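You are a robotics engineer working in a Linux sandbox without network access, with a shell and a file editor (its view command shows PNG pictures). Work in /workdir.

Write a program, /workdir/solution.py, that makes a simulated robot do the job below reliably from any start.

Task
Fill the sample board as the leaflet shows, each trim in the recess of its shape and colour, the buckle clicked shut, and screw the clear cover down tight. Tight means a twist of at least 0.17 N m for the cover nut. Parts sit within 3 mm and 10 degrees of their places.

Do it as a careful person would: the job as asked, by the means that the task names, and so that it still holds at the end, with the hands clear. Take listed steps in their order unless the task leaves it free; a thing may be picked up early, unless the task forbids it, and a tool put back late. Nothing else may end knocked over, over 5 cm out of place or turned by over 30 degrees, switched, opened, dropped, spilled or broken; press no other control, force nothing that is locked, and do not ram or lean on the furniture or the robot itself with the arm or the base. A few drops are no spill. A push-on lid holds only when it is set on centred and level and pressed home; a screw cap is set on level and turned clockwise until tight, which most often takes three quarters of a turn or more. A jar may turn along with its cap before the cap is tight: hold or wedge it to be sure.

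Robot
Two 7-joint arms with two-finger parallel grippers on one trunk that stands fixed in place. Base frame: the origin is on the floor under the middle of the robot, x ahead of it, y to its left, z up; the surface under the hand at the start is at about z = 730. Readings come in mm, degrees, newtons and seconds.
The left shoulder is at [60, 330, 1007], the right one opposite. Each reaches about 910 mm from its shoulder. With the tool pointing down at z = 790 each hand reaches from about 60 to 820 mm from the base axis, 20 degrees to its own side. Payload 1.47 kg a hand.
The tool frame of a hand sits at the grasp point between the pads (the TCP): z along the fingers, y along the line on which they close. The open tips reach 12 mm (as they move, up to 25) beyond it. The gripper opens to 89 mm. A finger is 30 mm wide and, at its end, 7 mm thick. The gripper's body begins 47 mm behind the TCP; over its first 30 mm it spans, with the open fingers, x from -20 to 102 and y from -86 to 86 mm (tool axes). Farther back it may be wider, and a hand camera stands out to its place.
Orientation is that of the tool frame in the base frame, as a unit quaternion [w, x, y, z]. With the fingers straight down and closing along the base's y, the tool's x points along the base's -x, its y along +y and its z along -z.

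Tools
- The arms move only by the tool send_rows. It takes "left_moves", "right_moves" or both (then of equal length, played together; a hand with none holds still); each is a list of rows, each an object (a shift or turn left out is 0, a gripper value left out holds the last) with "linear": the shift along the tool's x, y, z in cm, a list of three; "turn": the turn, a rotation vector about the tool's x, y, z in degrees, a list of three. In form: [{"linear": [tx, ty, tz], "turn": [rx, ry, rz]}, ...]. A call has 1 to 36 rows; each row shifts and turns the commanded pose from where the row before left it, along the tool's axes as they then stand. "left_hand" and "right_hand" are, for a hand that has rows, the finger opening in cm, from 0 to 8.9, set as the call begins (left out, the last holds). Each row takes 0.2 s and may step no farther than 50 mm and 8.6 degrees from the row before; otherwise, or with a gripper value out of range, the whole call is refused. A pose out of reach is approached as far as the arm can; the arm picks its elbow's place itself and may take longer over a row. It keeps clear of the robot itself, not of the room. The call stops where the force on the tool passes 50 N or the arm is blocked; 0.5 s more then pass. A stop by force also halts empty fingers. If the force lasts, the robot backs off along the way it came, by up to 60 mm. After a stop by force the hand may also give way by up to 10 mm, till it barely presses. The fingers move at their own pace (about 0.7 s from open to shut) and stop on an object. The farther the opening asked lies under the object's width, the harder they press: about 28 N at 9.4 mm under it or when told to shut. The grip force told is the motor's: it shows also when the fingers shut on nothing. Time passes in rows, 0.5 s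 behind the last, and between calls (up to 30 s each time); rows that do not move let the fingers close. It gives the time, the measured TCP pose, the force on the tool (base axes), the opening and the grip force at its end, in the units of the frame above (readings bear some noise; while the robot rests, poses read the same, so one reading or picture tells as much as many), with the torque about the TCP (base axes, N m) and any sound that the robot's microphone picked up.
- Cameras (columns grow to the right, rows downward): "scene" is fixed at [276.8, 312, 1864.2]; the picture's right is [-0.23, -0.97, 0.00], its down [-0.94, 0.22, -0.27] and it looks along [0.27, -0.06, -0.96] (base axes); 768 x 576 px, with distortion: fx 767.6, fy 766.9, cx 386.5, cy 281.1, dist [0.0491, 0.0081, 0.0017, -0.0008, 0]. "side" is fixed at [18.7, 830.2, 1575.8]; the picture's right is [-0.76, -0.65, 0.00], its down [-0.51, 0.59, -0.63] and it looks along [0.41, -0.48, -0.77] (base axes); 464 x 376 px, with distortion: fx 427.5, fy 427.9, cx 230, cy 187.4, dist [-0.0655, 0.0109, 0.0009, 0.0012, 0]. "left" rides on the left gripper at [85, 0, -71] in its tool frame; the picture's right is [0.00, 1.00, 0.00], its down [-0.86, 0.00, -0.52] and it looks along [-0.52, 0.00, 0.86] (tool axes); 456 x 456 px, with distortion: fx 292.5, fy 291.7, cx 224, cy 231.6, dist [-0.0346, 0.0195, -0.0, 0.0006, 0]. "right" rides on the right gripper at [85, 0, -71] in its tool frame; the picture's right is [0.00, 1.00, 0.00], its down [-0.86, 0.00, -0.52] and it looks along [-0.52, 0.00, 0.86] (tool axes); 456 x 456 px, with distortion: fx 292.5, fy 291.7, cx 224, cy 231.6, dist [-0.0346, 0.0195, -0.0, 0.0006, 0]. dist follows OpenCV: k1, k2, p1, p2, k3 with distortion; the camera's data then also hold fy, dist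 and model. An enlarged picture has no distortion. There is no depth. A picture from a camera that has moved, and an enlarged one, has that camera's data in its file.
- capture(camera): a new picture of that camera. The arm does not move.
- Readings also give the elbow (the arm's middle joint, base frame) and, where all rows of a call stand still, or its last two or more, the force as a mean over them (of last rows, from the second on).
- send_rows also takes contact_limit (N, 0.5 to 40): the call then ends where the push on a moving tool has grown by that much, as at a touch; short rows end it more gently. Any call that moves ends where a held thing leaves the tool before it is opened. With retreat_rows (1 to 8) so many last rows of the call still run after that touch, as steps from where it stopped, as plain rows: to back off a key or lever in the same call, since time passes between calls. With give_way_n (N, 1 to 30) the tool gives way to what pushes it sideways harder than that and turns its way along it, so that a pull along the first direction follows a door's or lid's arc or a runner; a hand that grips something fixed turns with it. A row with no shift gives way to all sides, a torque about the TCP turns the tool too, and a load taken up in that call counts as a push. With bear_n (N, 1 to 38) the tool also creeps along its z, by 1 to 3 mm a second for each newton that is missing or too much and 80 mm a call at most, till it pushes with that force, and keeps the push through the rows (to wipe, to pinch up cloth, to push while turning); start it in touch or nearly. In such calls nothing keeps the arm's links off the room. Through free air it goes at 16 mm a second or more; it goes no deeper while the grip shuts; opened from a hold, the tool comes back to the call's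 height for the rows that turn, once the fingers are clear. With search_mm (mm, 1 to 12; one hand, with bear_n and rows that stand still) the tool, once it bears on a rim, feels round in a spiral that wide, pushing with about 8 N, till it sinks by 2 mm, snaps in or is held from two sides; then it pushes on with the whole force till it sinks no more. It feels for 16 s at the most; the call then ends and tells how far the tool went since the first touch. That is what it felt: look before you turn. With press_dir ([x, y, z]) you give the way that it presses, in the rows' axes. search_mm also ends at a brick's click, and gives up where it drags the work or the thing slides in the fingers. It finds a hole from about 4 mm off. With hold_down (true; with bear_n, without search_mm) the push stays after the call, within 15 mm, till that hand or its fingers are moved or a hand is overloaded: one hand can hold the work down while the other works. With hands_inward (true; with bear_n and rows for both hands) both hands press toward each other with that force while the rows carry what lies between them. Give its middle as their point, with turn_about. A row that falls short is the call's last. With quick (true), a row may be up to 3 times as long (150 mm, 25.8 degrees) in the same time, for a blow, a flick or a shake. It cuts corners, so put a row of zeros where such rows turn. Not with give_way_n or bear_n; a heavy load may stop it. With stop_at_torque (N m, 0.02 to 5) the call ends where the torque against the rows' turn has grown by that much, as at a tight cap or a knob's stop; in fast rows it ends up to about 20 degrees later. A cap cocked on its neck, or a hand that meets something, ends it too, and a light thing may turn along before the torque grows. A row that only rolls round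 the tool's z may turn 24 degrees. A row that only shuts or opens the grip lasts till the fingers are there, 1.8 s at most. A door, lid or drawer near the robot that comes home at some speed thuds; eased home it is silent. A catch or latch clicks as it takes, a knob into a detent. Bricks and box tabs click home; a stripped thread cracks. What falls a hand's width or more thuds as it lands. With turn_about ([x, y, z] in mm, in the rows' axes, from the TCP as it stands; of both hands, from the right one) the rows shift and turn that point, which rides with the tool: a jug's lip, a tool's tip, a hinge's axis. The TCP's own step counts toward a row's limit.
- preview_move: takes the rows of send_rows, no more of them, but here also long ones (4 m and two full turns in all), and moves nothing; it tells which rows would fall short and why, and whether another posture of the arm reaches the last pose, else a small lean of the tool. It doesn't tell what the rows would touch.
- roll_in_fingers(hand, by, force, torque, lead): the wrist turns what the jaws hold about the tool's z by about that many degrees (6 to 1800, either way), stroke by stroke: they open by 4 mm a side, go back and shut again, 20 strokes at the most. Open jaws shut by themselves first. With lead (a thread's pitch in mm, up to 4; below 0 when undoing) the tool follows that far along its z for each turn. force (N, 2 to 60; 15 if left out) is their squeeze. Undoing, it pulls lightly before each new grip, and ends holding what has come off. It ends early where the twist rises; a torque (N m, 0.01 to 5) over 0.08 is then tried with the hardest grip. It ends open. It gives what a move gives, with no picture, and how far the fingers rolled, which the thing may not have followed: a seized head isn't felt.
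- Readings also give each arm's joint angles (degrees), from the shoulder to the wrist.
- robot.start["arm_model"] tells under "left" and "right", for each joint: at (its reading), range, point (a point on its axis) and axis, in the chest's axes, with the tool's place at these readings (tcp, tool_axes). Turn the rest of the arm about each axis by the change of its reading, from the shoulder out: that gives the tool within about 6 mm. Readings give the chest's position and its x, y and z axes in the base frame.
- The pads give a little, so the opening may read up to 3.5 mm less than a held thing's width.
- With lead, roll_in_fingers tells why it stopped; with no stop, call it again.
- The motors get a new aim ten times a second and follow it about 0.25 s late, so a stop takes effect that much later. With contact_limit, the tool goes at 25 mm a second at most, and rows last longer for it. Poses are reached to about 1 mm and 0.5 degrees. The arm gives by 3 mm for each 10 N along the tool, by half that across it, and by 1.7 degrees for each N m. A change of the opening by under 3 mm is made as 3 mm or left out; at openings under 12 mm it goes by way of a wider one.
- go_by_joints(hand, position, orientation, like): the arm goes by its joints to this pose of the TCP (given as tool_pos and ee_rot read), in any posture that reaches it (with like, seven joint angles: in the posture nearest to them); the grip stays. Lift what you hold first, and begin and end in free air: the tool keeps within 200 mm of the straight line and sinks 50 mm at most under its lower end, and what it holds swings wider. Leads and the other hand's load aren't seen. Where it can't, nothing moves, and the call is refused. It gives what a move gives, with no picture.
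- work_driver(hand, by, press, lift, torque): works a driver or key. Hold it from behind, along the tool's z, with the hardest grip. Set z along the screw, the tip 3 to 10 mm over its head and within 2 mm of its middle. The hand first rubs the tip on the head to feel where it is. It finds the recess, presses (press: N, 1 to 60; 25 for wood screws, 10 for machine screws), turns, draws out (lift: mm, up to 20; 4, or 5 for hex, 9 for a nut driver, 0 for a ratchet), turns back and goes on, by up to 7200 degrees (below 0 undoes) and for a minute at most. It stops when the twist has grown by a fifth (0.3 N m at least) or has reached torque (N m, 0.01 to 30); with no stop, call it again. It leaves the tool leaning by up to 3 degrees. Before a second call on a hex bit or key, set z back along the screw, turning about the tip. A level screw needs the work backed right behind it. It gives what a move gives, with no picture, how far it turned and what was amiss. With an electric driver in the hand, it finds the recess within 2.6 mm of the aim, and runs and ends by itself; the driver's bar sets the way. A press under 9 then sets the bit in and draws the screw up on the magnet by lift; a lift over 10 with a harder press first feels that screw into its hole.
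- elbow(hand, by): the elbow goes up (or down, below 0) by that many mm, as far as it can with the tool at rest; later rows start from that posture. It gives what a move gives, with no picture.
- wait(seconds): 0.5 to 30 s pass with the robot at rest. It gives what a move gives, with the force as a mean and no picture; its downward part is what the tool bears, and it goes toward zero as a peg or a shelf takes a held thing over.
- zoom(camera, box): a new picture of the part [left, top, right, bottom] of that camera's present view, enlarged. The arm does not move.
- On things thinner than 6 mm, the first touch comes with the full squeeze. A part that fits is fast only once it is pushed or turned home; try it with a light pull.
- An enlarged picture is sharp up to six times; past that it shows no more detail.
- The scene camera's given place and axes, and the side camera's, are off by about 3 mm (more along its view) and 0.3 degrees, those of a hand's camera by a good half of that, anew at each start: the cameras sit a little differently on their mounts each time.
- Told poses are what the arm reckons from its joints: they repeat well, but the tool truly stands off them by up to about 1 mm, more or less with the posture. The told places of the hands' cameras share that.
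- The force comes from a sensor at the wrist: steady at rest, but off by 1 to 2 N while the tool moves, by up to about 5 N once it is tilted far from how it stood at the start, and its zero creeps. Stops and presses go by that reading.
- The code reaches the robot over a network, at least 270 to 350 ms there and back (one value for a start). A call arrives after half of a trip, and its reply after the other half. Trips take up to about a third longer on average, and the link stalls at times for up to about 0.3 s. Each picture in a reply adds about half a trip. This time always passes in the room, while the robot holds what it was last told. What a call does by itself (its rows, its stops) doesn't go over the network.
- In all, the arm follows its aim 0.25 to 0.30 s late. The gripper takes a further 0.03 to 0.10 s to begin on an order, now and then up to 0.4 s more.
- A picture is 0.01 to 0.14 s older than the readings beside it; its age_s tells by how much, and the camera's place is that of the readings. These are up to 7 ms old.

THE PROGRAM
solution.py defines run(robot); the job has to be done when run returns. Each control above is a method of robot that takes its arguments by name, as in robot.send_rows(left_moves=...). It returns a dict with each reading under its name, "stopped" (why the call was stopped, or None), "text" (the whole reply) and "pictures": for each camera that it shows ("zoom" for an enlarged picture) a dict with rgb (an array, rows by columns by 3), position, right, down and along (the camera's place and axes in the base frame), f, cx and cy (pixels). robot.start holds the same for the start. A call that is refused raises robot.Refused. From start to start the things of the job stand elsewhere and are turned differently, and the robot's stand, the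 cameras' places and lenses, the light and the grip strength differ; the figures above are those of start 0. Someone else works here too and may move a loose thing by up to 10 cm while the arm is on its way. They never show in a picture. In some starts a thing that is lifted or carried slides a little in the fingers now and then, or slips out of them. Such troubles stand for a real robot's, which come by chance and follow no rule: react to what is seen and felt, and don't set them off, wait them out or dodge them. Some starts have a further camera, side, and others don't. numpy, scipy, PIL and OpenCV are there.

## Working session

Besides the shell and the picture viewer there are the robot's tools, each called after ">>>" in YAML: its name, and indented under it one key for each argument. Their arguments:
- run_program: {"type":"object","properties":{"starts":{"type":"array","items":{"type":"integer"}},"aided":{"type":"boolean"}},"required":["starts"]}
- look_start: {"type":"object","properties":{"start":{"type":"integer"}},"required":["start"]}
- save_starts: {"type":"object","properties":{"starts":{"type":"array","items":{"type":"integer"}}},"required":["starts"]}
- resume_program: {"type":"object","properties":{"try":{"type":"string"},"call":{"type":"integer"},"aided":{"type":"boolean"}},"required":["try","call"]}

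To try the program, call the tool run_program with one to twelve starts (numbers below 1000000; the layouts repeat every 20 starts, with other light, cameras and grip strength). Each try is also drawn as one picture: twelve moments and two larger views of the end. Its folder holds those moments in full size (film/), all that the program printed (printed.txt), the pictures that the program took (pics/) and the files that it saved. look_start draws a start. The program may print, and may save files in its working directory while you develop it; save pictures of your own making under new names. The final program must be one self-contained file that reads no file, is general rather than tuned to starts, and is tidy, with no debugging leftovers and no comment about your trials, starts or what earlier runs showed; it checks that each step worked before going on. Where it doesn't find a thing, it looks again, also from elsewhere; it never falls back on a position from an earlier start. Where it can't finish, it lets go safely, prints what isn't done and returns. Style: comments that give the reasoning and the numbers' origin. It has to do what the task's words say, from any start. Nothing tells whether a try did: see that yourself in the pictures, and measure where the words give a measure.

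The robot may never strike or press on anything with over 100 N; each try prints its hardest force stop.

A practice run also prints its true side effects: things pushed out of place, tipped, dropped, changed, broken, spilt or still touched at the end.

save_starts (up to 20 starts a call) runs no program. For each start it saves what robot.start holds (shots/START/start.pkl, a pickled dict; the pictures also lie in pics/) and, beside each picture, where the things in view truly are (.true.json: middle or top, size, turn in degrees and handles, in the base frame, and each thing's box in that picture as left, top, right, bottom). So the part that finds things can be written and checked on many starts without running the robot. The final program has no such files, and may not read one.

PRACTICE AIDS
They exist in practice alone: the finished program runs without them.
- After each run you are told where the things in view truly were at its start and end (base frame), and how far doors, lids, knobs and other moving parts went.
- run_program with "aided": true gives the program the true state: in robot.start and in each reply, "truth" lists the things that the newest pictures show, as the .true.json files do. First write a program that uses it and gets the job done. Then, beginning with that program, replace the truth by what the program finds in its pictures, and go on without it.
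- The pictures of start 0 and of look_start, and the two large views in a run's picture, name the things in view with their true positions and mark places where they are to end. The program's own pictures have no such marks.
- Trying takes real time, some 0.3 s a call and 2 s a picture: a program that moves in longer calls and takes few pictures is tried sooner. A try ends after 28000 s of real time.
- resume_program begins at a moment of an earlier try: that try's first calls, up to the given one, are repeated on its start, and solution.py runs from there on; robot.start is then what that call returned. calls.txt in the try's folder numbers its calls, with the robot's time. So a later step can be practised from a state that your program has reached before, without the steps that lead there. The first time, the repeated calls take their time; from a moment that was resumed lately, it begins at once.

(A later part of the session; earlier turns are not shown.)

```bash
cd /workdir && cat src/c_finding.py src/d_arm.py
```

```text
def best_of(fits):
    return max(fits, key=lambda fit: fit.support, default=Fit(None, 0.0))


def refine_around(views, shape, pose, spread, freedom=ON_FLOOR, **options):
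    """The best fit from nine starting places, since edges lock on only from near by."""
    return best_of(refine(views, shape, shift(x, y) @ pose, freedom, **options)
                   for x, y in itertools.product((0, -spread, spread), repeat=2))


# ---------------------------------------------------------------- finding things

# Each paint's log red/green, log green and log blue/green, less the table's, which
# takes out the camera's exposure and colour cast.
PAINTS = {"table": (0, -0.1, 0), "wood": (0.5, -0.3, -0.25), "board": (0.3, 0.2, 0.02),
          "white": (0.2, 0.47, 0.17), "black": (0.18, -0.95, 0.18), "red": (1.38, -1.0, 0.12),
          "yellow": (0.43, 0, -1.05), "green": (-0.45, -0.3, -0.39), "blue": (-0.3, -0.5, 0.68),
          "purple": (0.45, -0.8, 0.7), "pink": (0.66, -0.25, 0.27), "orange": (0.81, -0.4, -0.58)}


def tones(rgb):
    logs = np.log(rgb.astype(np.float32) + 4)
    return logs - logs[..., 1:2] * np.float32((1, 0, 1))


def table_tone(rgb, otherwise=None):
    """The table is the one large thing that is mildly green."""
    found = tones(cv2.resize(rgb, (120, 120), interpolation=cv2.INTER_AREA)).reshape(-1, 3)
    greenish = abs(-(found[:, 0] + found[:, 2]) / 2 - 0.22) < 0.11
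    return np.median(found[greenish], 0) if otherwise is None or greenish.mean() > 0.2 else otherwise


CHART_HEIGHT = 10.0     # overviews are laid flat at the height of most things' tops


def along_sight(view, pose, point, rise):
    """A pose moved toward the camera until a point of it lies so much higher."""
    sight = view.pose[:3, 3] - point
    return shift(*sight * rise / sight[2]) @ pose


class Chart:
    """A grid over the table, with columns along x and rows along y."""

    def __init__(self, middle, half, step=1.0):
        half = np.ceil(np.broadcast_to(half, 2) / step).astype(int)
        self.low, self.step = middle - half * step, step
        self.places = self.low + step * np.dstack(np.meshgrid(*map(np.arange, 2 * half + 1)))

    def cells(self, points):
        return (np.asarray(points)[..., :2] - self.low) / self.step

    def blank(self):
        return np.zeros(self.places.shape[:2], np.float32)

    def draw(self, solids):
        image = self.blank()
        for solid in solids:
            fill(image, self.cells(solid))
        return image

    def read(self, image, points):
        cells = np.clip(np.rint(self.cells(points)), 0, np.array(image.shape[::-1]) - 1).astype(int)
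        return image[cells[..., 1], cells[..., 0]]

    def paints(self, view, z):
        """Where a picture shows each paint, were everything at height z, and what it shows at all."""
        points = np.dstack([self.places, self.blank() + z])
        found = tones(sample(view.smooth, view.project(points))) - view.table
        # Shade changes the brightness far more than the hue, so brightness counts a quarter.
        weights, known = np.float32((1, 1 / 16, 1)), np.float32(list(PAINTS.values()))
        nearest = (found @ (known * weights).T - known ** 2 @ weights / 2).argmax(2)
        seen = view.shows(points)
        return {name: seen & (nearest == k) for k, name in enumerate(PAINTS)}, seen


def widen(image, radius):
    """Grow what is high in an image, or shrink it by a negative radius."""
    work = cv2.dilate if radius > 0 else cv2.erode
    return work(image.astype(np.float32), disc(abs(radius)))


def large_areas(mask):
    """The outlines of a mask's areas of more than 50 square cm, with thin bridges cut."""
    outlines, _ = cv2.findContours(np.uint8(widen(widen(mask, -3), 3)), cv2.RETR_EXTERNAL,
                                   cv2.CHAIN_APPROX_SIMPLE)
    return [outline for outline in outlines if cv2.contourArea(outline) > 5000]


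def balanced(inner, outer):
    """A stencil that gives 1 where the inner part is wholly covered and the outer not at all."""
    return inner / inner.sum() - outer / outer.sum()


def lay_stencil(chart, mask, inner, outer, yaws):
    """Where on the table a large flat thing fits best.  The stencil comes in 1 mm cells."""
    def coarse(image):
        return cv2.blur(image.astype(np.float32), (3, 3))[::3, ::3]

    evidence, stencil, half, found = coarse(mask), 9 * balanced(inner, outer), len(inner) // 2, []
    for yaw in yaws:
        turned = cv2.warpAffine(stencil, cv2.getRotationMatrix2D((half, half), -yaw, 1), inner.shape)
        _, score, _, corner = cv2.minMaxLoc(cv2.matchTemplate(evidence, coarse(turned), cv2.TM_CCORR))
        found.append(Fit(level(*chart.low + 3 * np.array(corner) + half, 0, yaw), score))
    return best_of(found)


def find_board(view, chart, paints):
    """A pale slab with its pattern of recesses."""
    stencil = Chart(0, 195)
    slab, recesses = stencil.draw(BOARD.solids), stencil.draw(RIMS)
    rough = lay_stencil(chart, paints["board"] | paints["white"], slab - recesses,
                        widen(slab, 10) - slab + recesses, range(0, 360, 3))
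    fit = refine([view], BOARD, rough.pose, (10, 10, 4, 0, 0, 5), 5.0)
    return fit.pose if rough.support > 0.5 and fit.support > 0.5 else None


def find_cover(view, chart, paints, over_board):
    """A thin dark frame round a dark knob."""
    stencil = Chart(0, 195)
    pane = stencil.draw(COVER.solids)
    dark = widen(pane, 1) - widen(pane, -5) + stencil.draw(KNOB.solids)
    rough = lay_stencil(chart, widen(paints["black"], 3), dark, widen(dark, 12) - widen(dark, 6),
                        range(0, 180, 2))
    middle = apply(rough.pose, (0, 0, CHART_HEIGHT))
    top = COVER_THICK + (POST_TOP if over_board(middle) else 0)
    pose = along_sight(view, shift(z=CHART_HEIGHT - COVER_THICK) @ rough.pose, middle, top - CHART_HEIGHT)
    fit = refine([view], COVER, pose, reach=5.0)
    return fit.pose if rough.support > 0.3 and fit.support > 0.4 else None


def match_outline(view, shape, colour, middle, radius, floor):
    """Likely poses near a place: the thing's colour just inside its outline and not outside."""
    z = floor + shape.height / 2
    stencil = Chart(middle, 1.4 * shape.radius + 5)
    chart = Chart(middle, 1.4 * shape.radius + 5 + radius)
    paints, seen = chart.paints(view, z)
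    evidence, found = np.float32(paints[colour] - seen / 2), []
    for rest in shape.rests:
        fits = []
        for yaw in range(0, 360, 360 if shape.round and rest != 90 else 10):
            pose = shape.resting(*middle, floor, yaw, rest)
            body = stencil.draw(view.on_plane(view.project(apply(pose, solid)), z)
                                for solid in shape.solids)
            bands = balanced(body - widen(body, -3), widen(body, 3) - body)
            # What is hidden counts against a pose only a little.
            shown = 1 if seen.all() else cv2.matchTemplate(np.float32(seen), abs(bands) / 2, cv2.TM_CCORR)
            scores = cv2.matchTemplate(evidence, bands, cv2.TM_CCORR) / (0.75 * shown + 0.25)
            _, score, _, corner = cv2.minMaxLoc(scores)
            fits.append(Fit(shift(*chart.low + corner - stencil.low) @ pose, score))
        peaks = [fit for k, fit in enumerate(fits)
                 if fit.support >= max(fits[k - 1].support, fits[(k + 1) % len(fits)].support)]
        found += sorted(peaks, key=lambda fit: -fit.support)[:4]
    return found


def tilted(shape, pose, about_x, about_y):
    middle = apply(pose, shape.middle)
    return shift(*middle) @ turn(about_x, about_y) @ shift(*-middle) @ pose


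def likeliest(fits):
    return [fit for fit in fits if fit.support > max(best_of(fits).support - 0.3, 0.25)]


def confirm(views, shape, rough, freedom):
    """Refine a likely pose and rate it: edges count most, and overturned things are rare."""
    fit = refine(views, shape, rough.pose, freedom)
    return Fit(fit.pose, 0.75 * fit.support + 0.25 * rough.support - 0.04 * (tilt_of(fit.pose) > 45))


def patches(chart, mask):
    """Middle and radius of each patch from half a toggle's size to that of three large trims."""
    _, _, stats, _ = cv2.connectedComponentsWithStats(np.uint8(widen(widen(mask, -1), 1)))
    return [(chart.low + (left + width / 2, top + height / 2), max(width, height) / 2)
            for left, top, width, height, area in stats[1:] if 80 < area < 5000 and max(width, height) < 130]


def cross_hole(views, pose):
    """An upright toggle's pose with y along its cord hole.

    The hole's two mouths are dark spots 44 degrees wide, from 8 to 14 mm up the barrel.
    """
    angles, darkness, weight = np.arange(360), 0, 0.05
    rings = np.stack([at_height(arc(7.5, 0, 359, step=1), z) for z in (6, 10.5, 11, 11.5, 12, 15)])
    for view in views:
        foot = refine([view], TOGGLE, pose, (1, 1, 0, 0, 0, 0), 0.7).pose[:3, 3]
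        light = np.log(sample(view.smooth, view.project(rings + foot)).sum(2) + 12)
        facing = np.cos(np.radians(angles - bearing(view.pose[:3, 3] - foot)))
        facing = np.maximum(facing - 0.1, 0) * view.shows(rings[2] + foot)
        darkness = darkness + facing * (np.minimum(light[0], light[-1]) - light[1:-1].mean(0))
        weight = weight + facing
    darkness = darkness.reshape(2, -1).sum(0) / weight.reshape(2, -1).sum(0)
    off = abs(wrap(angles[:180, None] - angles[:180], 180))
    mouth = np.argmax(balanced(off <= 22, (off > 22) & (off <= 40)) @ darkness)
    return pose @ turn(z=mouth - 90 - yaw_of(pose))


# ---------------------------------------------------------------- the arms

TABLE_Z = 730.0         # from the task's text
DOWN = turn(y=180)      # the tool with its fingers straight down
WIDE_OPEN = 88.7
RELEASE = 7.0           # the jaws let go by opening this much


def tip_reach(gap):
    """How far the finger tips stand beyond the TCP; they swing on an arc."""
    return np.interp(gap, (0, 15, 25, 35, 45, 55, 70, WIDE_OPEN),
                     (23.9, 25.0, 24.8, 24.3, 23.1, 21.6, 18.4, 12.2))


def finger_solids(gap, margin=0.0):
    """Plate, rib and links of both fingers in the tool's frame."""
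    tip, inner, outer = tip_reach(gap) + margin, gap / 2 - margin, gap / 2 + margin
    plate = box((-15.5 - margin, 15.5 + margin), (inner, outer + 7.6), (tip - 42, tip))
    rib = box((-8 - margin, 8 + margin), (inner, outer + 13), (tip - 42, tip - 8))
    links = np.vstack([box((-15, 15), (inner - 2, outer + 22), (tip - 40,)),
                       box((-15, 15), (max(inner - 25, 0), max(outer + 25, 62)), (-47,))])
    return [solid * (1, side, 1) for solid in (plate, rib, links) for side in (1, -1)]


@cache
def hand_points(gap):
    """Points spread through the hand and wrist, in the tool's frame."""
    tip, pad = tip_reach(gap), gap / 2
    blocks = [(3, (-15.5, 15.5), (pad, pad + 7.6), (tip - 9, tip)),             # finger tip
              (6, (-15.5, 15.5), (pad, pad + 13), (tip - 40, tip - 9)),         # finger
              (10, (-15, 15), (pad, max(pad + 25, 62)), (-47, tip - 40)),       # links
              (15, (-28, 28), (0, 55), (-82, -47)),                             # body
              (15, (70, 112), (0, 17), (-105, -62)),                            # camera
              (30, (-56, 70), (0, 55), (-330, -82))]                            # wrist
    points = np.vstack([box(*(np.linspace(low, high, int((high - low) / step) + 2) for low, high in spans))
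                        for step, *spans in blocks])
    return np.vstack([points, points * (1, -1, 1)])


def open_finger_tips():
    """The rubber pads and the plates behind them when the hand is wide open."""
    solids = []
    for half, end, faces in ((15.0, 10.8, (44.8, 47.3)), (15.55, 12.2, (47.0, 52.2))):
        solid = prism(rounded(-half, half, -25, end, 3.6), *faces)[:, [0, 2, 1]]
        solids += [solid, solid * (1, -1, 1)]
    return Shape(solids)


def tip_edges(view, shape, pose):
    points, normals = visible_edges(view, shape, pose, spacing=0.7)
    near_the_end = points[:, 2] > -3    # farther up, the rib and the links break the outline
    return points[near_the_end], normals[near_the_end]


def told_pose(picture):
    pose = shift(*(picture["position"] - np.array([0, 0, TABLE_Z])))
    axes = np.column_stack([picture["right"], picture["down"], picture["along"]])
    pose[:3, :3] = Rotation.from_matrix(axes).as_matrix()
    return pose


class Camera:
    """Takes enlarged pictures only, since they come without distortion."""

    def __init__(self, robot, name):
        picture = robot.start["pictures"][name]
        self.robot, self.name = robot, name
        self.whole = View(picture["rgb"], told_pose(picture), picture["f"],
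                          (picture["cx"], picture["cy"]))
        self.error = np.eye(4)      # its true pose in the frame of the told one

    def window(self, left, top, right, bottom):
        reply = self.robot.zoom(camera=self.name, box=[int(left), int(top), int(right), int(bottom)])
        picture = reply["pictures"]["zoom"]
        self.whole.pose = told_pose(picture)
        return View(picture["rgb"], self.whole.pose @ self.error, picture["f"],
                    (picture["cx"], picture["cy"]), self.whole.table)

    def look(self, point, radius):
        """A picture of the ball round a point."""
        size = self.whole.size
        share = np.clip(2 * radius / max(self.whole.pixel_size(point), 0.1) / size.min(), 1 / 6, 1)
        half = np.floor(size * share / 2)
        middle = np.clip(np.rint(self.whole.project(point)), half, size - half)
        return self.window(*(middle - half), *(middle + half))

    def overview(self, times):
        """Everything in view, pieced together from times x times overlapping pictures."""
        size, focal, centre = self.whole.size, self.whole.focal * times, self.whole.centre * times
        rgb = np.zeros((*size[::-1] * times, 3), np.uint8)
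        for place in np.array(list(np.ndindex(times, times))):
            tile = self.window(*np.maximum(place * size / times - 2, 0),
                               *np.minimum((place + 1) * size / times + 2, size))
            scale = focal / tile.focal
            cv2.warpAffine(tile.rgb, np.c_[scale * np.eye(2), centre - scale * tile.centre],
                           rgb.shape[1::-1], rgb, borderMode=cv2.BORDER_TRANSPARENT)
        view = View(rgb, tile.pose, focal, centre, self.whole.table)
        view.blind = ~rgb.any(2)
        return view


class Linkage:
    """An arm's joints, from the model that the robot gives."""

    def __init__(self, start, side):
        model, chest = start["arm_model"][side], np.subtract(start["chest position"], (0, 0, TABLE_Z))
        self.readings, self.range = np.array(model["at"]), np.array(model["range"])
        self.points = model["point"] + chest
        self.axes = model["axis"] / norm(model["axis"], axis=1, keepdims=True)
        self.tool = shift(*(model["tcp"] + chest))
        self.tool[:3, :3] = np.transpose(model["tool_axes"])
        self.shoulder = self.points[0, :2]

    def forward(self, joints):
        """The tool's pose, and a point on each joint's axis with that axis."""
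        moved, points, axes = np.eye(4), [], []
        for point, axis, angle in zip(self.points, self.axes, joints - self.readings):
            points.append(apply(moved, point))
            axes.append(moved[:3, :3] @ axis)
            moved = moved @ shift(*point) @ turn(*axis * angle) @ shift(*-point)
        return moved @ self.tool, np.array(points), np.array(axes)

    def polar(self, tool):
        """Bearing and distance from the shoulder, height, the wrist's roll and two leans."""
        away = tool[:2, 3] - self.shoulder
        local = turn(z=-bearing(away)) @ tool @ DOWN
        axis = np.cross((0, 0, 1), local[:3, 2])
        lean = axis / (norm(axis) + 1e-9) * tilt_of(local)
        roll = yaw_of(turn(*-lean) @ local) % 360
        return np.array([bearing(away), norm(away), tool[2, 3], roll, *lean[:2]])

    def from_polar(self, heading, distance, z, roll, lean_x=0.0, lean_y=0.0):
        return (level(*self.shoulder, z, heading) @ shift(distance) @ turn(lean_x, lean_y)
                @ turn(z=roll) @ DOWN)

    def posture(self, tool, spare=6.0):
        """Joint angles for a pose with the elbow up and no joint at its stop, or None."""
        heading, _, _, roll = self.polar(tool)[:4]
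        sign = np.sign(self.axes[0, 2])
        low, high = self.range[:, 0] + spare, self.range[:, 1] - spare
        low[3], low[5] = 24, 8      # keep off the stretched elbow and the straight wrist
        joints = np.clip([sign * heading, 30, 0, 100, 0, 70, sign * (180 - roll)], low, high)
        for _ in range(15):
            reached, points, axes = self.forward(joints)
            # A radian of error weighs as much as 300 mm.
            miss = np.r_[tool[:3, 3] - reached[:3, 3], 300 * np.radians(rotation_of(tool @ inv(reached)))]
            if norm(miss) < 0.5:
                return joints
            rates = np.c_[np.cross(axes, reached[:3, 3] - points), 300 * axes].T * (1, 1, 0, 1, 1, 1, 1)
            step = np.degrees(rates.T @ np.linalg.solve(rates @ rates.T + 100 * np.eye(6), miss))
            joints = np.clip(joints + step * min(1, 30 / abs(step).max()), low, high)
        return None


# What a hand holds, its pose in the tool's frame, and its width between the jaws.
Hold = namedtuple("Hold", "thing pose width")


class Arm:
    """One arm with its hand and camera."""

    def __init__(self, robot, side):
        self.robot, self.side = robot, side
        self.linkage, self.camera = Linkage(robot.start, side), Camera(robot, side)
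        self.read(robot.start)
        self.aim = self.pose        # the commanded pose, on which rows build
        self.mount = inv(self.pose) @ self.camera.whole.pose
        # At rest the hand hangs beside the trunk, out of the other's way and the cameras' view.
        self.rest = self.linkage.from_polar(70 if side == "left" else -70, 330, 320, 180)
        self.hold = None

    def read(self, reply):
        w, x, y, z = reply[self.side + "_ee_rot"]
        self.pose = shift(*np.subtract(reply[self.side + "_tool_pos"], (0, 0, TABLE_Z)))
        self.pose[:3, :3] = Rotation.from_quat([x, y, z, w]).as_matrix()
        self.gap = reply[self.side + "_finger_gap"]
        self.force = np.array(reply[self.side + "_wrist_force"])
        self.moment = np.array(reply[self.side + "_moment"])
        self.joints = np.array(reply[self.side + "_joint angles"])
        self.text = reply["text"]
        return reply

    def look(self, point=None, radius=None):
        self.camera.whole.pose = self.pose @ self.mount @ self.camera.error
        view = self.camera.overview(2) if point is None else self.camera.look(point, radius)
        self.pose = self.camera.whole.pose @ inv(self.mount)
        body = box((-38, 38), (-55, 55), (-60, -45))
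        view.blind |= view.mask(apply(self.pose, solid) for solid in finger_solids(self.gap, 0.8) + [body])
        return view

    def calibrate(self):
        """Find how the camera sits on its mount from how it sees the open fingers."""
        self.camera.error = np.eye(4)
        views = [self.look(apply(self.pose, (0, y, 3)), 27) for y in (45, -45)]
        for view in views:
            view.pose, view.blind = self.mount, np.zeros_like(view.blind)
        tips, axes = open_finger_tips(), self.mount[:3, :3]
        # The told place is off by up to 4 mm across the view and twice that along it.
        guesses = itertools.product((-2.5, 0, 2.5), (-2.5, 0, 2.5), (-4, 0, 4))
        fit = best_of(refine(views, tips, shift(*axes @ guess), (5, 5, 5, 0, 0, 0), 1.5, axes, tip_edges)
                      for guess in guesses)
        fit = refine(views, tips, fit.pose, (5, 5, 5, 0, 0, 0.3), 0.5, axes, tip_edges)
        self.camera.error = inv(fit.pose @ self.mount) @ self.mount
        return fit.support

    def reaches(self, tool):
        """Whether the hand gets to a pose, and 50 mm above it, with the wrist off its stop."""
        return (15 < self.linkage.polar(tool)[3] < 345
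                and all(self.linkage.posture(shift(z=z) @ tool) is not None for z in (50, 0)))

    def has_handy(self, spot):
        return 280 < norm(spot - self.linkage.shoulder) < 660

    def send(self, poses, gap=None, **options):
        """One call of rows through these poses.  True unless it was stopped."""
        steps = [inv(last) @ pose for last, pose in zip([self.aim] + poses, poses)]
        options[self.side + "_moves"] = [{"linear": (step[:3, 3] / 10).tolist(),
                                          "turn": rotation_of(step).tolist()} for step in steps]
        if gap is not None:
            options[self.side + "_hand"] = float(np.clip(gap / 10, 0, 8.9))
        stopped = self.read(self.robot.send_rows(**options))["stopped"]
        if stopped or "bear_n" in options:
            self.aim = self.pose
        else:
            # Reckoning drifts over long ways while the arm dithers by 0.3 mm round its
            # aim, so the reading is trusted the more, the farther the hand has gone.
            trust = min(0.2 + norm(poses[-1][:3, 3] - self.aim[:3, 3]) / 300, 0.7)
            self.aim = between(poses[-1], self.pose, trust)
        return not stopped

    def move(self, *goals, pace=40.0, **options):
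        """Straight through some poses, by pace mm and 8 degrees a row at most."""
        poses, last = [], self.aim
        for goal in goals:
            change = inv(last) @ goal
            count = int(max(norm(change[:3, 3]) / pace, norm(rotation_of(change)) / 8)) + 1
            poses += [between(last, goal, k / count) for k in range(1, count + 1)]
            last = goal
        return all(self.send(poses[k:k + 36], **options) for k in range(0, len(poses), 36))

    def rise(self, height, **options):
        return self.move(shift(z=height) @ self.aim, **options)

    def grip(self, gap):
        self.send([self.aim], gap)

    def bringing(self, pose):
        """The tool's pose that brings the held thing to a pose."""
        return pose @ inv(self.hold.pose)

    def carried(self):
        return self.pose @ self.hold.pose

    def release(self):
        self.hold.thing.pose, width, self.hold = self.carried(), self.hold.width, None
        self.grip(width + RELEASE)

    def raise_elbow(self):
        """Left to itself the elbow sags sideways over many moves."""
        if abs(np.prod(np.sin(np.radians(self.joints[1:3])))) > 0.4:
            self.read(self.robot.elbow(hand=self.side, by=300))

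    def unfold(self, goal):
        """Go by joints, into the posture that all plans reckon with."""
        x, y, z, w = Rotation.from_matrix(goal[:3, :3]).as_quat().tolist()
        self.read(self.robot.go_by_joints(
            hand=self.side, position=(goal[:3, 3] + (0, 0, TABLE_Z)).tolist(),
            orientation=[w, x, y, z], like=self.linkage.posture(goal).tolist()))
        self.aim = goal

    def route(self, first, last):
        """Poses on an arc round the shoulder, on which the wrist does not pass its stop."""
        ends = self.linkage.polar(first), self.linkage.polar(last)
        count = int((abs(ends[1] - ends[0]) / (6, 70, 70, 14, 14, 14)).max()) + 2
        return [self.linkage.from_polar(*place) for place in np.linspace(*ends, count)]
```

```bash
cd /workdir && cat src/e_bench.py
```

```text
# ---------------------------------------------------------------- the bench

class Thing:
    """A loose thing: what it looks like, where it lies and where on the board it belongs."""

    def __init__(self, name, shape, colour, seat):
        self.name, self.shape, self.colour, self.seat = name, shape, colour, seat
        self.pose, self.done = None, False

    @property
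    def middle(self):
        return apply(self.pose, self.shape.middle)

    @property
    def solids(self):
        return [apply(self.pose, solid) for solid in self.shape.solids]

    @property
    def points(self):
        return apply(self.pose, self.shape.points)

    @property
    def floor(self):
        return self.points[:, 2].min()

    @property
    def top(self):
        return self.points[:, 2].max()

    def overlaps(self, other):
        return depth_inside(hull(other.points), self.points).max() > 0


def hide(view, solids, margin=1.5):
    """Rule out what is already explained in a picture."""
    for solid in solids:
        pixels = grown(view.project(solid), margin / max(view.pixel_size(solid[0]), 0.02))
        fill(view.blind.view(np.uint8), pixels)


class Bench:
    """What lies where on the table."""

    def __init__(self):
        self.chart = Chart(np.array([550, 100]), (430, 830))    # all that the arms can reach
        self.trims = [Thing(*trim) for trim in trims()]
        self.socket = next(trim for trim in self.trims if trim.shape is SOCKET)
        self.plug = Thing("buckle plug", PLUG, "black", self.socket.seat @ PLUG_HOME)
        self.cover = Thing("cover", COVER, "black", shift(z=POST_TOP))
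        self.nuts = [Thing(f"{which} cover nut", NUT, "yellow", shift(*stud, POST_TOP + COVER_THICK))
                     for which, stud in zip(("far", "near"), STUDS)]
        self.parts = self.trims + [self.plug] + self.nuts
        self.forget()

    def forget(self):
        self.board, self.racks = None, []
        self.bare, self.clutter = self.chart.blank() > 0, self.chart.blank()
        for thing in self.parts + [self.cover]:
            thing.pose = None

    def known(self, without=None):
        return [thing for thing in self.parts + [self.cover]
                if thing.pose is not None and thing is not without]

    def move_board(self, pose):
        self.board = pose
        for thing in self.parts + [self.cover]:
            if thing.done:
                thing.pose = pose @ thing.seat

    def over_board(self, point):
        return (abs(apply(inv(self.board), point)[:2]) < BOARD_HALF).all()

    def floor_at(self, point):
        if self.over_board(point):
            return POST_TOP + COVER_THICK if self.cover.done else BOARD_TOP
        return RAIL_TOP if any(depth_inside(rack, point) > 0 for rack in self.racks) else 0.0

    def survey(self, view):
        """Look in a picture for all that has no place yet."""
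        chart = self.chart
        paints, seen = chart.paints(view, CHART_HEIGHT)
        if self.board is None:
            board = find_board(view, chart, paints)
            if board is None:
                return
            self.move_board(board)
        if self.cover.pose is None:
            self.cover.pose = find_cover(view, chart, paints, self.over_board)
        self.racks += [grown(chart.low + outline[:, 0], 2) for outline in large_areas(paints["wood"])]
        flats = self.racks + [apply(self.board, BOARD.points)]
        if self.cover.pose is not None:
            flats.append(self.cover.points)
        table = cv2.drawContours(chart.blank(), large_areas(paints["table"]), -1, 1, cv2.FILLED)
        self.bare |= table * paints["table"] + widen(chart.draw(flats), 12) > 0
        self.find_parts(view, paints)
        self.bare |= widen(seen & ~chart.paints(view, CHART_HEIGHT)[1], 4) > 0
        self.guess_clutter()

    def find_parts(self, view, paints):
        """Toggles first, as they may stand on the others, then from large to small."""
        hide(view, [solid for part in self.known(self.cover) for solid in part.solids])
        # The recesses and the leaflet bear pictures of the trims.  The first are known
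        # by their places; the others lie more than 30 mm from any bare table.
        recesses = apply(self.board, [trim.seat[:3, 3] for trim in self.trims])[:, :2]
        astray = cv2.distanceTransform(np.uint8(~self.bare), cv2.DIST_L2, 3) > 30
        missing = [part for part in self.parts if part.pose is None]
        for part in sorted(missing, key=lambda part: (part.shape is not TOGGLE, -part.shape.radius)):
            likely, half_width = [], min(part.shape.widths) / 2
            for middle, radius in patches(self.chart, paints[part.colour]):
                if (radius > 0.6 * half_width and not self.chart.read(astray, middle)
                        and norm(recesses - middle, axis=1).min() > 4):
                    likely += match_outline(view, part.shape, part.colour, middle, abs(radius - half_width) + 6,
                                            self.floor_at(np.append(middle, 0)))
            fit = best_of(confirm([view], part.shape, rough, (5, 5, 0, 0, 0, 10)) for rough in likeliest(likely))
            part.pose = fit.pose if fit.support > 0.45 else None
            if part.pose is not None:
                hide(view, part.solids)
        for part, under in itertools.product(missing, self.known(self.cover)):
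            if (part.shape is TOGGLE and part.pose is not None and under.shape is not TOGGLE
                    and part.overlaps(under)):
                part.pose = along_sight(view, part.pose, part.middle, under.top - part.floor)

    def guess_clutter(self):
        """Take whatever else hides the table for a thing that is the taller the wider it is.

        The leaflet rises by less than 2.5 mm for each mm behind its foot, to under 290 mm.
        """
        behind_the_edge = np.cumsum(widen(self.bare, -10), axis=1) > 0
        other = widen(widen(~self.bare & behind_the_edge, -4), 4)
        inward = cv2.distanceTransform(np.uint8(other), cv2.DIST_L2, 3)
        self.clutter = other * np.minimum(30 + 2.5 * inward, 290)

    def heights(self, without=None):
        """How high things stand over each cell of the chart."""
        solids = [solid for thing in self.known(without) for solid in thing.solids]
        if self.cover in self.known(without):
            solids.append(apply(self.cover.pose, KNOB.points))
        if self.board is not None:
            solids += [apply(self.board, solid) for solid in BOARD.solids]
        for rack in self.racks:
            # Round a thing that lies between the rails, the rack is only as high as its floor.
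            on_it = without in self.known() and depth_inside(rack, without.middle) > 0
            solids.append(at_height(rack, min(without.floor, RAIL_TOP) if on_it else RAIL_TOP))
        image = self.chart.blank()
        for solid in sorted(solids, key=lambda solid: solid[:, 2].max()):
            fill(image, self.chart.cells(solid), solid[:, 2].max())
        return np.maximum(image, self.clutter)

    def headroom(self, heights, points):
        return (points[:, 2] - self.chart.read(heights, points)).min()

    def free_spots(self, thing):
        """Places on the bare table with room for the open fingers, near and roomy ones first."""
        free = np.uint8(self.bare & (self.heights(thing) <= 0))
        room = cv2.distanceTransform(free, cv2.DIST_L2, 3)[::25, ::25].ravel()
        spots = self.chart.places[::25, ::25].reshape(-1, 2)
        cost = norm(spots - thing.middle[:2], axis=1) - 10 * np.minimum(room, 60)
        return [spots[k] for k in np.argsort(cost) if room[k] > 35]


# ---------------------------------------------------------------- planning

# One carry: the tool's pose at the grasp, what the jaws span, how wide they open for it
# and the pose in which the thing is put down.
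Carry = namedtuple("Carry", "arm thing tool width gap goal")

SWING = 75      # near enough to a quarter turn for a toggle or nut to rock upright by itself


def overturned(thing):
    return thing.shape.round and tilt_of(thing.pose) > 45


def tool_over(thing, heading, width, free, lean=0.0, slide=0.0):
    """The tool astride a thing, with its lowest corner so far above the thing's floor."""
    # A leaning pad holds by its lower corner, whose middle moves out by 0.38 mm a degree.
    tool = (level(*apply(thing.pose, thing.shape.handle)[:2], 0, heading) @ DOWN @ turn(y=-lean)
            @ shift(-0.38 * lean - slide, 0, -tip_reach(width)))
    corners = apply(tool, box((-14, 14), (0,), (tip_reach(width),)))
    return shift(z=thing.floor + free - corners[:, 2].min()) @ tool


def grasps(thing):
    """Ways to take a thing, as (cost, tool, width, kind)."""
    shape = thing.shape
    if overturned(thing) and tilt_of(thing.pose) < 135:
        first, angles = bearing(-thing.pose[:3, 2]), [0, 180]
        uprighting = [first]
    else:
        first, angles = yaw_of(thing.pose), range(0, 360, 15 if shape.round else 90)
        uprighting = angles if overturned(thing) else []
    for heading in uprighting:
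        # Its foot must stand 7 mm out beside the fingers, to touch down first after the swing.
        tool = tool_over(thing, heading, shape.widths[0], 1.5, 5)
        slide = -22.5 - apply(inv(tool), thing.points)[:, 0].min()
        yield -10, tool_over(thing, heading, shape.widths[0], 1.5, 5, slide), shape.widths[0], "swing"
    for angle, lean, slide, higher in itertools.product(angles, (0, 15, -15, 30, -30), (0, 7, -7), (0, 1.5)):
        across = 0 if shape.round else angle // 90 % 2
        free = 1.5 if overturned(thing) else max(shape.free - 4, 1.5) if lean else shape.free
        tool = tool_over(thing, first + angle, shape.widths[across], free + higher, lean, slide)
        cost = abs(lean) / 5 + abs(slide) / 5 + higher + across
        yield cost, tool, shape.widths[across], "leaning" if lean else "upright"


def squared(shape, held):
    """A thing's pose in the tool's frame once the jaws have centred and aligned it."""
    if shape.round:
        axis = held[:3, 2]
        wanted = axis * (1, 0, 1)
    else:
        axis = held[:3, np.argmax(abs(held[1, :3]))]
        wanted = axis * (0, 1, 0)
    middle = apply(held, shape.handle)
    held = shift(*middle) @ turn(*np.degrees(np.cross(axis, wanted / norm(wanted)))) @ shift(*-middle) @ held
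    sides = apply(held, shape.points)[:, 1]
    return shift(y=-(sides.min() + sides.max()) / 2) @ held


class Planner:
    """Chooses the next carry.  One arm, the fitter, works on the board; the other only fetches."""

    def __init__(self, bench, fitter, helper):
        self.bench, self.fitter, self.helper = bench, fitter, helper

    def next_carry(self, thing, goal):
        """The carry that takes a thing to its goal, or else one that prepares for it."""
        bench = self.bench
        loose = sorted((other for other in bench.known(thing) if other in bench.parts and not other.done),
                       key=lambda other: norm(other.middle - thing.middle))
        in_the_way = [other for other in loose if bench.over_board(other.middle)
                      or (other.overlaps(thing) and other.top > thing.top)]
        neighbours = [other for other in loose if norm(other.middle - thing.middle) < 80]
        plans = itertools.chain(*map(self.aside, in_the_way), self.direct(thing, goal),
                                self.aside(thing), *map(self.aside, neighbours))
        for plan in plans:
            return plan
        raise Setback(f"no hand can get at the {thing.name}")

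    def clear_grasps(self, thing):
        """The grasps for which there is room, the plainest first."""
        heights, found = self.bench.heights(thing), []
        for extra_cost, margin, opening in ((0, 7, 12), (1, 4, 10), (3, 2, 6)):
            widened = widen(heights, margin)
            for cost, tool, width, kind in grasps(thing):
                if self.bench.headroom(widened, apply(tool, hand_points(width + opening))) > 0.2:
                    found.append((cost + extra_cost, tool, width, width + opening, kind))
        return [grasp[1:] for grasp in sorted(found, key=lambda grasp: grasp[0])]

    def direct(self, thing, goal):
        if tilt_of(thing.pose) > 12:
            return
        heights = widen(self.bench.heights(thing), 2)
        for tool, width, gap, kind in self.clear_grasps(thing):
            if kind == "upright" and self.fitter.reaches(tool):
                held = squared(thing.shape, inv(tool) @ thing.pose)
                for end in [goal, goal @ turn(z=180)] if thing.shape.round else [goal]:
                    # Finger tips may come down on the board; the trim then falls the last bit.
                    hand = apply(end @ inv(held), hand_points(width + RELEASE))
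                    if self.fitter.reaches(end @ inv(held)) and self.bench.headroom(heights, hand) > -3.5:
                        yield Carry(self.fitter, thing, tool, width, gap, end)

    def aside(self, thing):
        """Carries to a free spot from which the fitter can take the thing as it likes."""
        bench, shape = self.bench, thing.shape
        heights = widen(bench.heights(thing), 8)
        spots = [spot for spot in bench.free_spots(thing) if self.fitter.has_handy(spot)]
        for (tool, width, gap, kind), arm in itertools.product(self.clear_grasps(thing),
                                                            (self.fitter, self.helper)):
            if not arm.reaches(tool):
                continue
            held = squared(shape, inv(tool) @ thing.pose)
            if overturned(thing):
                stance = turn(z=-yaw_of(tool)) @ tool @ turn(y=SWING * (kind == "swing")) @ held
            else:
                stance = turn(z=-yaw_of(inv(held)))
            stance = shift(*-apply(stance, shape.middle)[:2], -apply(stance, shape.points)[:, 2].min()) @ stance
            for spot, roll in itertools.product(list(filter(arm.has_handy, spots))[:40],
                                                (135, 225, 90, 270, 180)):
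                end = level(*spot, 0, bearing(spot - arm.linkage.shoulder) + roll) @ stance
                hand = apply(end @ inv(held), hand_points(width + RELEASE))
                if bench.headroom(heights, hand) > -3.5 and arm.reaches(end @ inv(held)):
                    yield Carry(arm, thing, tool, width, gap, end)
```

```bash
cd /workdir && cat src/f_job.py dev/h1.py dev/e1.py dev/build.sh
```

```text
# ---------------------------------------------------------------- handling

class Handler:
    """Looks for things, takes them up and puts them down."""

    def __init__(self, robot):
        self.arms = [Arm(robot, side) for side in ("left", "right")]
        self.cameras = [Camera(robot, name) for name in ("scene", "side")
                        if name in robot.start["pictures"]]
        self.bench = Bench()

    @property
    def fitter(self):
        return self.arms[0]

    def get_ready(self):
        for arm in self.arms:
            plain = arm.calibrate() > 0.85
            arm.unfold(arm.rest)
            if not plain:
                arm.calibrate()     # now against another background
        self.survey()
        self.arms.sort(key=lambda arm: norm(self.bench.board[:2, 3] - arm.linkage.shoulder))
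        # The board, measured by the hand, shows how far the scene camera's told pose is off.
        scene, as_told = self.cameras[0], self.bench.board
        self.measure_board()
        scene.error = inv(scene.whole.pose) @ self.bench.board @ inv(as_told) @ scene.whole.pose
        self.survey()

    def overviews(self):
        """Pictures of the table: from the fixed cameras, then from each hand as it sweeps round."""
        for camera in self.cameras:
            yield camera.overview(3)
        for arm in self.arms:
            inward = -np.sign(arm.linkage.shoulder[1])
            for heading, distance in ((-20, 400), (15, 330), (50, 400), (35, 580), (5, 560)):
                self.travel(arm, arm.linkage.from_polar(inward * heading, distance, 230, 180), WIDE_OPEN)
                yield arm.look()

    def survey(self, wanted=None):
        """Find everything afresh, and go on looking until the board and a wanted thing are found."""
        self.stand_back()
        self.bench.forget()
        for view in self.overviews():
            self.bench.survey(view)
            if self.bench.board is not None and (wanted is None or wanted.pose is not None):
                return
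        raise Setback(f"the {'board' if self.bench.board is None else wanted.name} is nowhere to be seen")

    def stand_back(self, but=None):
        for arm in self.arms:
            if arm is not but and apart(arm.aim, arm.rest) > 10:
                self.pass_over(arm, arm.rest)

    def travel(self, arm, goal, gap=None):
        self.stand_back(but=arm)
        self.pass_over(arm, goal, gap)
        arm.raise_elbow()

    def pass_over(self, arm, goal, gap=None):
        """Go to a pose with 12 mm to spare over all things, and no higher, in case the load slips."""
        heights = widen(self.bench.heights(arm.hold and arm.hold.thing), 12)
        outline = np.vstack([hand_points(round(arm.gap)), hand_points(round(gap or arm.gap))])
        if arm.hold:
            outline = np.vstack([outline, apply(arm.hold.pose, arm.hold.thing.shape.points)])
        route = arm.route(arm.aim, goal)
        # Each stretch is tried at five places, and both its ends rise to what it needs.
        needs = np.array([max(pose[2, 3] + 12 - self.bench.headroom(heights, apply(pose, outline))
                              for pose in (between(first, last, share) for share in np.linspace(0, 1, 5)))
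                          for first, last in zip(route, route[1:])])
        needs = np.maximum(np.r_[needs[0], needs], np.r_[needs, needs[-1]])
        arch = np.minimum(np.maximum.accumulate(needs), np.maximum.accumulate(needs[::-1])[::-1])
        route = [shift(z=max(z - pose[2, 3], 0)) @ pose for pose, z in zip(route, arch)]
        if not arm.move(*route, goal, gap=gap) or norm((inv(goal) @ arm.pose)[:3, 3]) > 6:
            raise Setback(f"the {arm.side} hand did not get where it should")

    def hover(self, arm, tool):
        """A pose 45 mm back along the fingers, or higher where things stand in the way."""
        pose = tool @ shift(z=-45)
        room = self.bench.headroom(widen(self.bench.heights(), 10), apply(pose, hand_points(round(arm.gap))))
        return shift(z=max(8 - room, 0)) @ pose

    def two_views(self, arm, tool, point, radius, gap=None, leaving=False):
        """Pictures of a place from two rolls of the wrist, 70 degrees apart, which give depth."""
        aside = tool @ turn(z=70 if arm.linkage.polar(tool)[3] > 180 else -70)
        views = []
        for pose in (tool, aside) if leaving else (aside, tool):
            self.travel(arm, self.hover(arm, pose), gap)
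            views.append(arm.look(point, radius))
        return views

    def measure_board(self):
        """Measure the whole board from two opposite sides, so that the camera's tilt cancels."""
        arm, board, views = self.fitter, self.bench.board, []
        heading, distance = arm.linkage.polar(board @ DOWN)[:2]
        for roll in (270, 90):
            self.travel(arm, arm.linkage.from_polar(heading, distance, 190, roll), WIDE_OPEN)
            views.append(arm.look())
        fits = [refine_around([view], BOARD, shift(z=-board[2, 3]) @ board, 6, (9, 9, 1, 0, 0, 3), reach=4.0)
                for view in views]
        if min(fit.support for fit in fits) < 0.6:
            raise Setback("the board is not where it was")
        self.bench.move_board(between(fits[0].pose, fits[1].pose, 0.5))
        return views

    def track_board(self, views, thing):
        """The board lies loose, so its recesses are measured anew next to each piece of work."""
        masks = [view.blind.copy() for view in views]
        for view in views:
            hide(view, [solid for part in self.bench.known(self.bench.cover) for solid in part.solids], 0.3)
        fit = refine_around(views, BOARD, self.bench.board, 3, (3, 3, 0.3 * len(views), 0, 0, 1),
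                            reach=1.5, edges=recess_edges)
        for view, mask in zip(views, masks):
            view.blind = mask
        if fit.support < 0.45:
            raise Setback("the board is not where it was")
        self.bench.move_board(fit.pose)

    def measure(self, arm, thing, tool, gap):
        """Find a thing's exact pose, near where it is thought to lie."""
        shape = thing.shape
        views = self.two_views(arm, tool, thing.middle, shape.radius + 20, gap)
        for view in views:
            hide(view, [solid for other in self.bench.known(thing) for solid in other.solids
                        if other.top > thing.middle[2] and apart(other.pose, thing.pose) < 70])
        first, second = (likeliest(match_outline(view, shape, thing.colour, thing.middle[:2], 14, thing.floor))
                         for view in views)
        likely = [Fit(thing.pose, 0.5)]
        if first and second:
            # Its height is where the lines of sight to its middle cross.
            points = [apply(best_of(fits).pose, shape.middle) for fits in (first, second)]
            slopes = [(view.pose[:3, 3] - point) / (view.pose[2, 3] - point[2]) for view, point in zip(views, points)]
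            rise = np.linalg.lstsq(np.c_[slopes[0], -slopes[1]], points[1] - points[0], rcond=None)[0][1]
            likely += [Fit(along_sight(views[1], fit.pose, points[1], rise), fit.support) for fit in second]
        fit = best_of(confirm(views, shape, rough, (5, 5, 5, 0, 0, 10)) for rough in likely)
        if fit.support < 0.8:
            tilts = [(0, 0)] if fit.support > 0.6 else [(0, 0), (15, 0), (-15, 0), (0, 15), (0, -15)]
            leaning = best_of(confirm(views, shape, Fit(tilted(shape, rough.pose, *tilt), rough.support), ANY_WAY)
                              for rough in likely for tilt in tilts)
            fit = leaning if leaning.support > fit.support + 0.06 else fit
        if fit.support < 0.5:
            raise Setback(f"the {thing.name} is not where it was")
        thing.pose = fit.pose
        if shape is TOGGLE and not overturned(thing):
            thing.pose = cross_hole(views, thing.pose)

    def take(self, carry):
        arm, thing, shape = carry.arm, carry.thing, carry.thing.shape
        self.travel(arm, shift(z=thing.top - thing.floor + 6) @ carry.tool, carry.gap)
        arm.move(carry.tool, pace=4, contact_limit=4)
        if arm.pose[2, 3] > carry.tool[2, 3] + 2.5:
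            raise Setback(f"the fingers met something beside the {thing.name}")
        fit = refine_around([arm.look(thing.middle, shape.radius + 6)], shape, thing.pose, 1,
                            (3, 3, 0.2, 0, 0, 0 if shape.round else 3), reach=1.0)
        if fit.support < 0.35:
            raise Setback(f"the {thing.name} is not between the fingers")
        arm.grip(carry.width - 12)      # the full squeeze comes at 9.4 mm under the width
        arm.hold = Hold(thing, squared(shape, inv(arm.pose) @ fit.pose), carry.width)
        arm.rise(15, pace=8)
        self.feel_hold(arm)

    def feel_hold(self, arm):
        if abs(arm.gap - arm.hold.width) > 4:
            raise Setback(f"the {arm.hold.thing.name} is not in the hand as it should be")

    def see_hold(self, arm):
        """Measure how the held thing sits; it can only slide and swivel between the pads."""
        self.feel_hold(arm)
        shape, axes = arm.hold.thing.shape, arm.pose[:3, :3]
        view = arm.look(apply(arm.carried(), shape.middle), shape.radius + 8)
        view.blind[:] = False
        fit = best_of(refine([view], shape, arm.pose @ shift(x) @ arm.hold.pose,
                             (3, 1, 0.05, 0.5, 0.3, 0 if shape.round else 3), 1.0, axes) for x in (0, -1, 1))
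        arm.hold = arm.hold._replace(pose=inv(arm.pose) @ fit.pose)

    def lower(self, arm, pose, gap=6.0):
        """Bring the held thing down to a pose, the last few mm slowly; tell how far off it stops."""
        arm.move(shift(z=gap) @ arm.bringing(pose), pace=5, contact_limit=6)
        arm.move(shift(z=-2.5) @ arm.bringing(pose), pace=1, contact_limit=3)
        return arm.carried()[:3, 3] - pose[:3, 3]

    def put_aside(self, carry):
        arm = carry.arm
        self.travel(arm, shift(z=15) @ arm.bringing(carry.goal))
        self.feel_hold(arm)
        self.lower(arm, carry.goal)
        arm.release()
        arm.rise(30)
        rest = 90 * round(tilt_of(carry.goal) / 90)
        carry.thing.pose = carry.thing.shape.resting(
            *carry.thing.middle[:2], 0, bearing(carry.goal[:3, 2]) if rest else yaw_of(carry.goal), rest)

    def fetch(self, thing, seat):
        """Get a thing into the fitter's hand, held so that it can go to a place on the board."""
        planner = Planner(self.bench, *self.arms)
        for _ in range(10):
            intended = planner.next_carry(thing, self.bench.board @ seat)
            self.measure(intended.arm, intended.thing, intended.tool, intended.gap)
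            carry = planner.next_carry(thing, self.bench.board @ seat)
            if (carry.arm, carry.thing) != (intended.arm, intended.thing):
                continue    # each hand grasps only what its own camera has measured
            self.take(carry)
            if self.bench.over_board(carry.goal[:3, 3]):
                return inv(self.bench.board) @ carry.goal
            self.put_aside(carry)
        raise Setback(f"the {thing.name} could not be got ready")


# ---------------------------------------------------------------- the job

class Job(Handler):

    def is_seated(self, trim, tool):
        views = self.two_views(self.fitter, tool, apply(self.bench.board @ trim.seat, (0, 0, 5)), 60, leaving=True)
        trim.pose = self.bench.board @ trim.seat
        self.track_board(views, trim)
        seat = self.bench.board @ trim.seat
        fit = best_of(refine(views, trim.shape, shift(z=z) @ seat, (3, 3, 2, 6, 6, 0 if trim.shape.round else 6),
                             1.5, edges=proud_edges) for z in (0, 2))
        if fit.support < 0.45:
            raise Setback(f"the {trim.name} is not at its recess")
        trim.pose = cross_hole(views, fit.pose) if trim.shape is TOGGLE else fit.pose
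        off = inv(seat) @ trim.pose
        return (norm(off[:2, 3]) < 1.8 and off[2, 3] < 1.0 and abs(wrap(yaw_of(off), 180)) < 6
                and tilt_of(off) < (5 if trim.shape.round else 2.5))

    def seat_trim(self, trim):
        arm, bench = self.fitter, self.bench
        for _ in range(4):
            trim.seat = self.fetch(trim, trim.seat)
            self.travel(arm, shift(z=18) @ arm.bringing(bench.board @ trim.seat))
            self.see_hold(arm)
            trim.pose = arm.carried()
            self.track_board([arm.look(apply(bench.board @ trim.seat, (0, 0, 3)), 70)], trim)
            self.lower(arm, bench.board @ trim.seat)
            arm.release()
            if self.is_seated(trim, arm.aim):
                return
        raise Setback(f"the {trim.name} does not go into its recess")

# ---- dev harness
import pickle, time, os, traceback, sys, functools
np.set_printoptions(precision=2,suppress=True,linewidth=200)
class H: f=None; t0=time.time(); n=0; truth={}; clock=0; depth=0; calls=0; job=None
def log(*a):
    if H.f is None: H.f=open('log.txt','w')
    print(f'{H.calls:4d} {H.clock:5.0f}'+' '*H.depth,*a,file=H.f,flush=True)
def show(pose): return 'None' if pose is None else f'{pose[:3,3]} yaw {wrap(yaw_of(pose)):.1f} tilt {tilt_of(pose):.1f}'
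def vs_truth(thing,pose):
    if not H.truth or thing.shape in (NUT,PLUG): return ''
    m=apply(pose,thing.shape.middle); t=min(H.truth,key=lambda t:norm(np.array(t['centre'])-(0,0,730)-m))
    return f"truth err {m-t['centre']+(0,0,730)} {wrap(yaw_of(pose)-t['yaw']+(90 if thing.shape is SOCKET else 0),180):.0f} tilt {t['tilt']}"
class Spy:
    def __init__(s,robot): s.r=robot; s.start=robot.start; s.Refused=robot.Refused
    def __getattr__(s,k):
        def call(**kw):
            r=getattr(s.r,k)(**kw); H.calls+=1; H.clock=r.get('clock',H.clock)
            if k=='zoom' and r.get('truth'): H.truth=r['truth'] if isinstance(r['truth'],list) else r['truth']['things']
            for l in r['text'].splitlines():
                if 'heard' in l: log('!!',l)
            if r.get('stopped') and not ('contact_limit' in kw or 'stop_at_torque' in kw) or 'left the' in str(r.get('stopped')): log('!! stopped',k,r['stopped'])
            return r
        return call
def hook(cls,name,after=None,before=None):
    f=getattr(cls,name)
    def g(*a,**k):
        b=before(*a,**k) if before else None
        try: r=f(*a,**k)
        except Setback as e: log('SETBACK in',name,e); raise
        if after: after(r,b,*a,**k)
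        return r
    setattr(cls,name,g)
def keepview(v,b,s,*a,**k):
    H.n+=1; v.n=H.n; os.makedirs('views',exist_ok=True)
    pickle.dump(dict(rgb=cv2.imencode('.png',v.rgb)[1],pose=v.pose,focal=v.focal,centre=v.centre,blind=np.packbits(v.blind),table=v.table,tool=getattr(s,'pose',None),gap=getattr(s,'gap',None),held=s.hold.pose if getattr(s,'hold',None) else None,board=H.job.bench.board,poses={t.name:t.pose for t in H.job.bench.known()}),open(f'views/{H.n}.pkl','wb'))
_best_of=best_of; H.sup=[]
def best_of(fits):
    f=_best_of(fits); fr=sys._getframe(1).f_code.co_name
    if fr not in ('likeliest','<listcomp>'): H.sup.append(round(float(f.support),2))
    return f
def sups(): s,H.sup=H.sup,[]; return f'sup {s[-4:]} view {H.n}'
hook(Arm,'look',keepview); hook(Camera,'overview',lambda v,b,s,n: keepview(v,b,s) if n==3 else None)
hook(Arm,'calibrate',lambda r,b,s: log('cal',s.side,round(r,2),s.camera.error[:3,3]))
hook(Arm,'raise_elbow',lambda r,b,s: log('elbow',b.round(),'->',s.joints.round()) if b is not s.joints and abs(s.joints[2])>30 else None,lambda s:s.joints)
hook(Handler,'__init__',lambda r,b,s,robot: setattr(H,'job',s))
hook(Bench,'survey',lambda r,b,s,v: log('survey',show(s.board),'missing',[p.name for p in s.parts+[s.cover] if p.pose is None],sups()))
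hook(Handler,'measure_board',lambda r,b,s: log('board',show(s.bench.board),sups()))
hook(Handler,'track_board',lambda r,b,s,V,t: log('  track',(s.bench.board@t.seat-b@t.seat)[:3,3],round(yaw_of(s.bench.board)-yaw_of(b),2),sups()),lambda s,*a:s.bench.board)
hook(Handler,'measure',lambda r,b,s,arm,t,*a: log(' measure',t.name,arm.side,show(t.pose),'moved',t.middle-b,vs_truth(t,t.pose),sups()),lambda s,arm,t,*a:t.middle)
hook(Handler,'take',lambda r,b,s,c: log(' take',c.thing.name,'polar',c.arm.linkage.polar(c.tool).round(),'gap',c.gap,c.arm.gap,'held',c.arm.hold.pose[:3,3],'to',show(c.goal),sups()))
hook(Handler,'see_hold',lambda r,b,s,arm: log('  hold',(arm.hold.pose-b)[:3,3],rotation_of(arm.hold.pose@inv(b)),vs_truth(arm.hold.thing,arm.carried()),sups()),lambda s,arm:arm.hold.pose)
hook(Handler,'lower',lambda r,b,s,arm,*a,**k: log('  lower',r,'F',arm.force))
hook(Job,'is_seated',lambda r,b,s,t,*a: log('SEATED' if r else 'NOT seated',t.name,show(inv(s.bench.board@t.seat)@t.pose),vs_truth(t,t.pose),sups()))
def run(robot):
    try:
        job=Job(Spy(robot)); job.get_ready()
        for t in job.bench.trims:
            for k in range(3):
                try: job.seat_trim(t); t.done=True; break
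                except Setback as e:
                    log(e)
                    for a in job.arms:
                        if a.hold: a.release()
                    job.survey(t)
    except Exception: log(traceback.format_exc())
    log('real',time.time()-H.t0)
    print(' '*3000)
#!/bin/bash
# usage: build.sh [dev harness files...]
cd /workdir; cat src/*.py "$@" > solution.py; python3 -m py_compile solution.py && wc -l solution.py; rm -rf __pycache__
```

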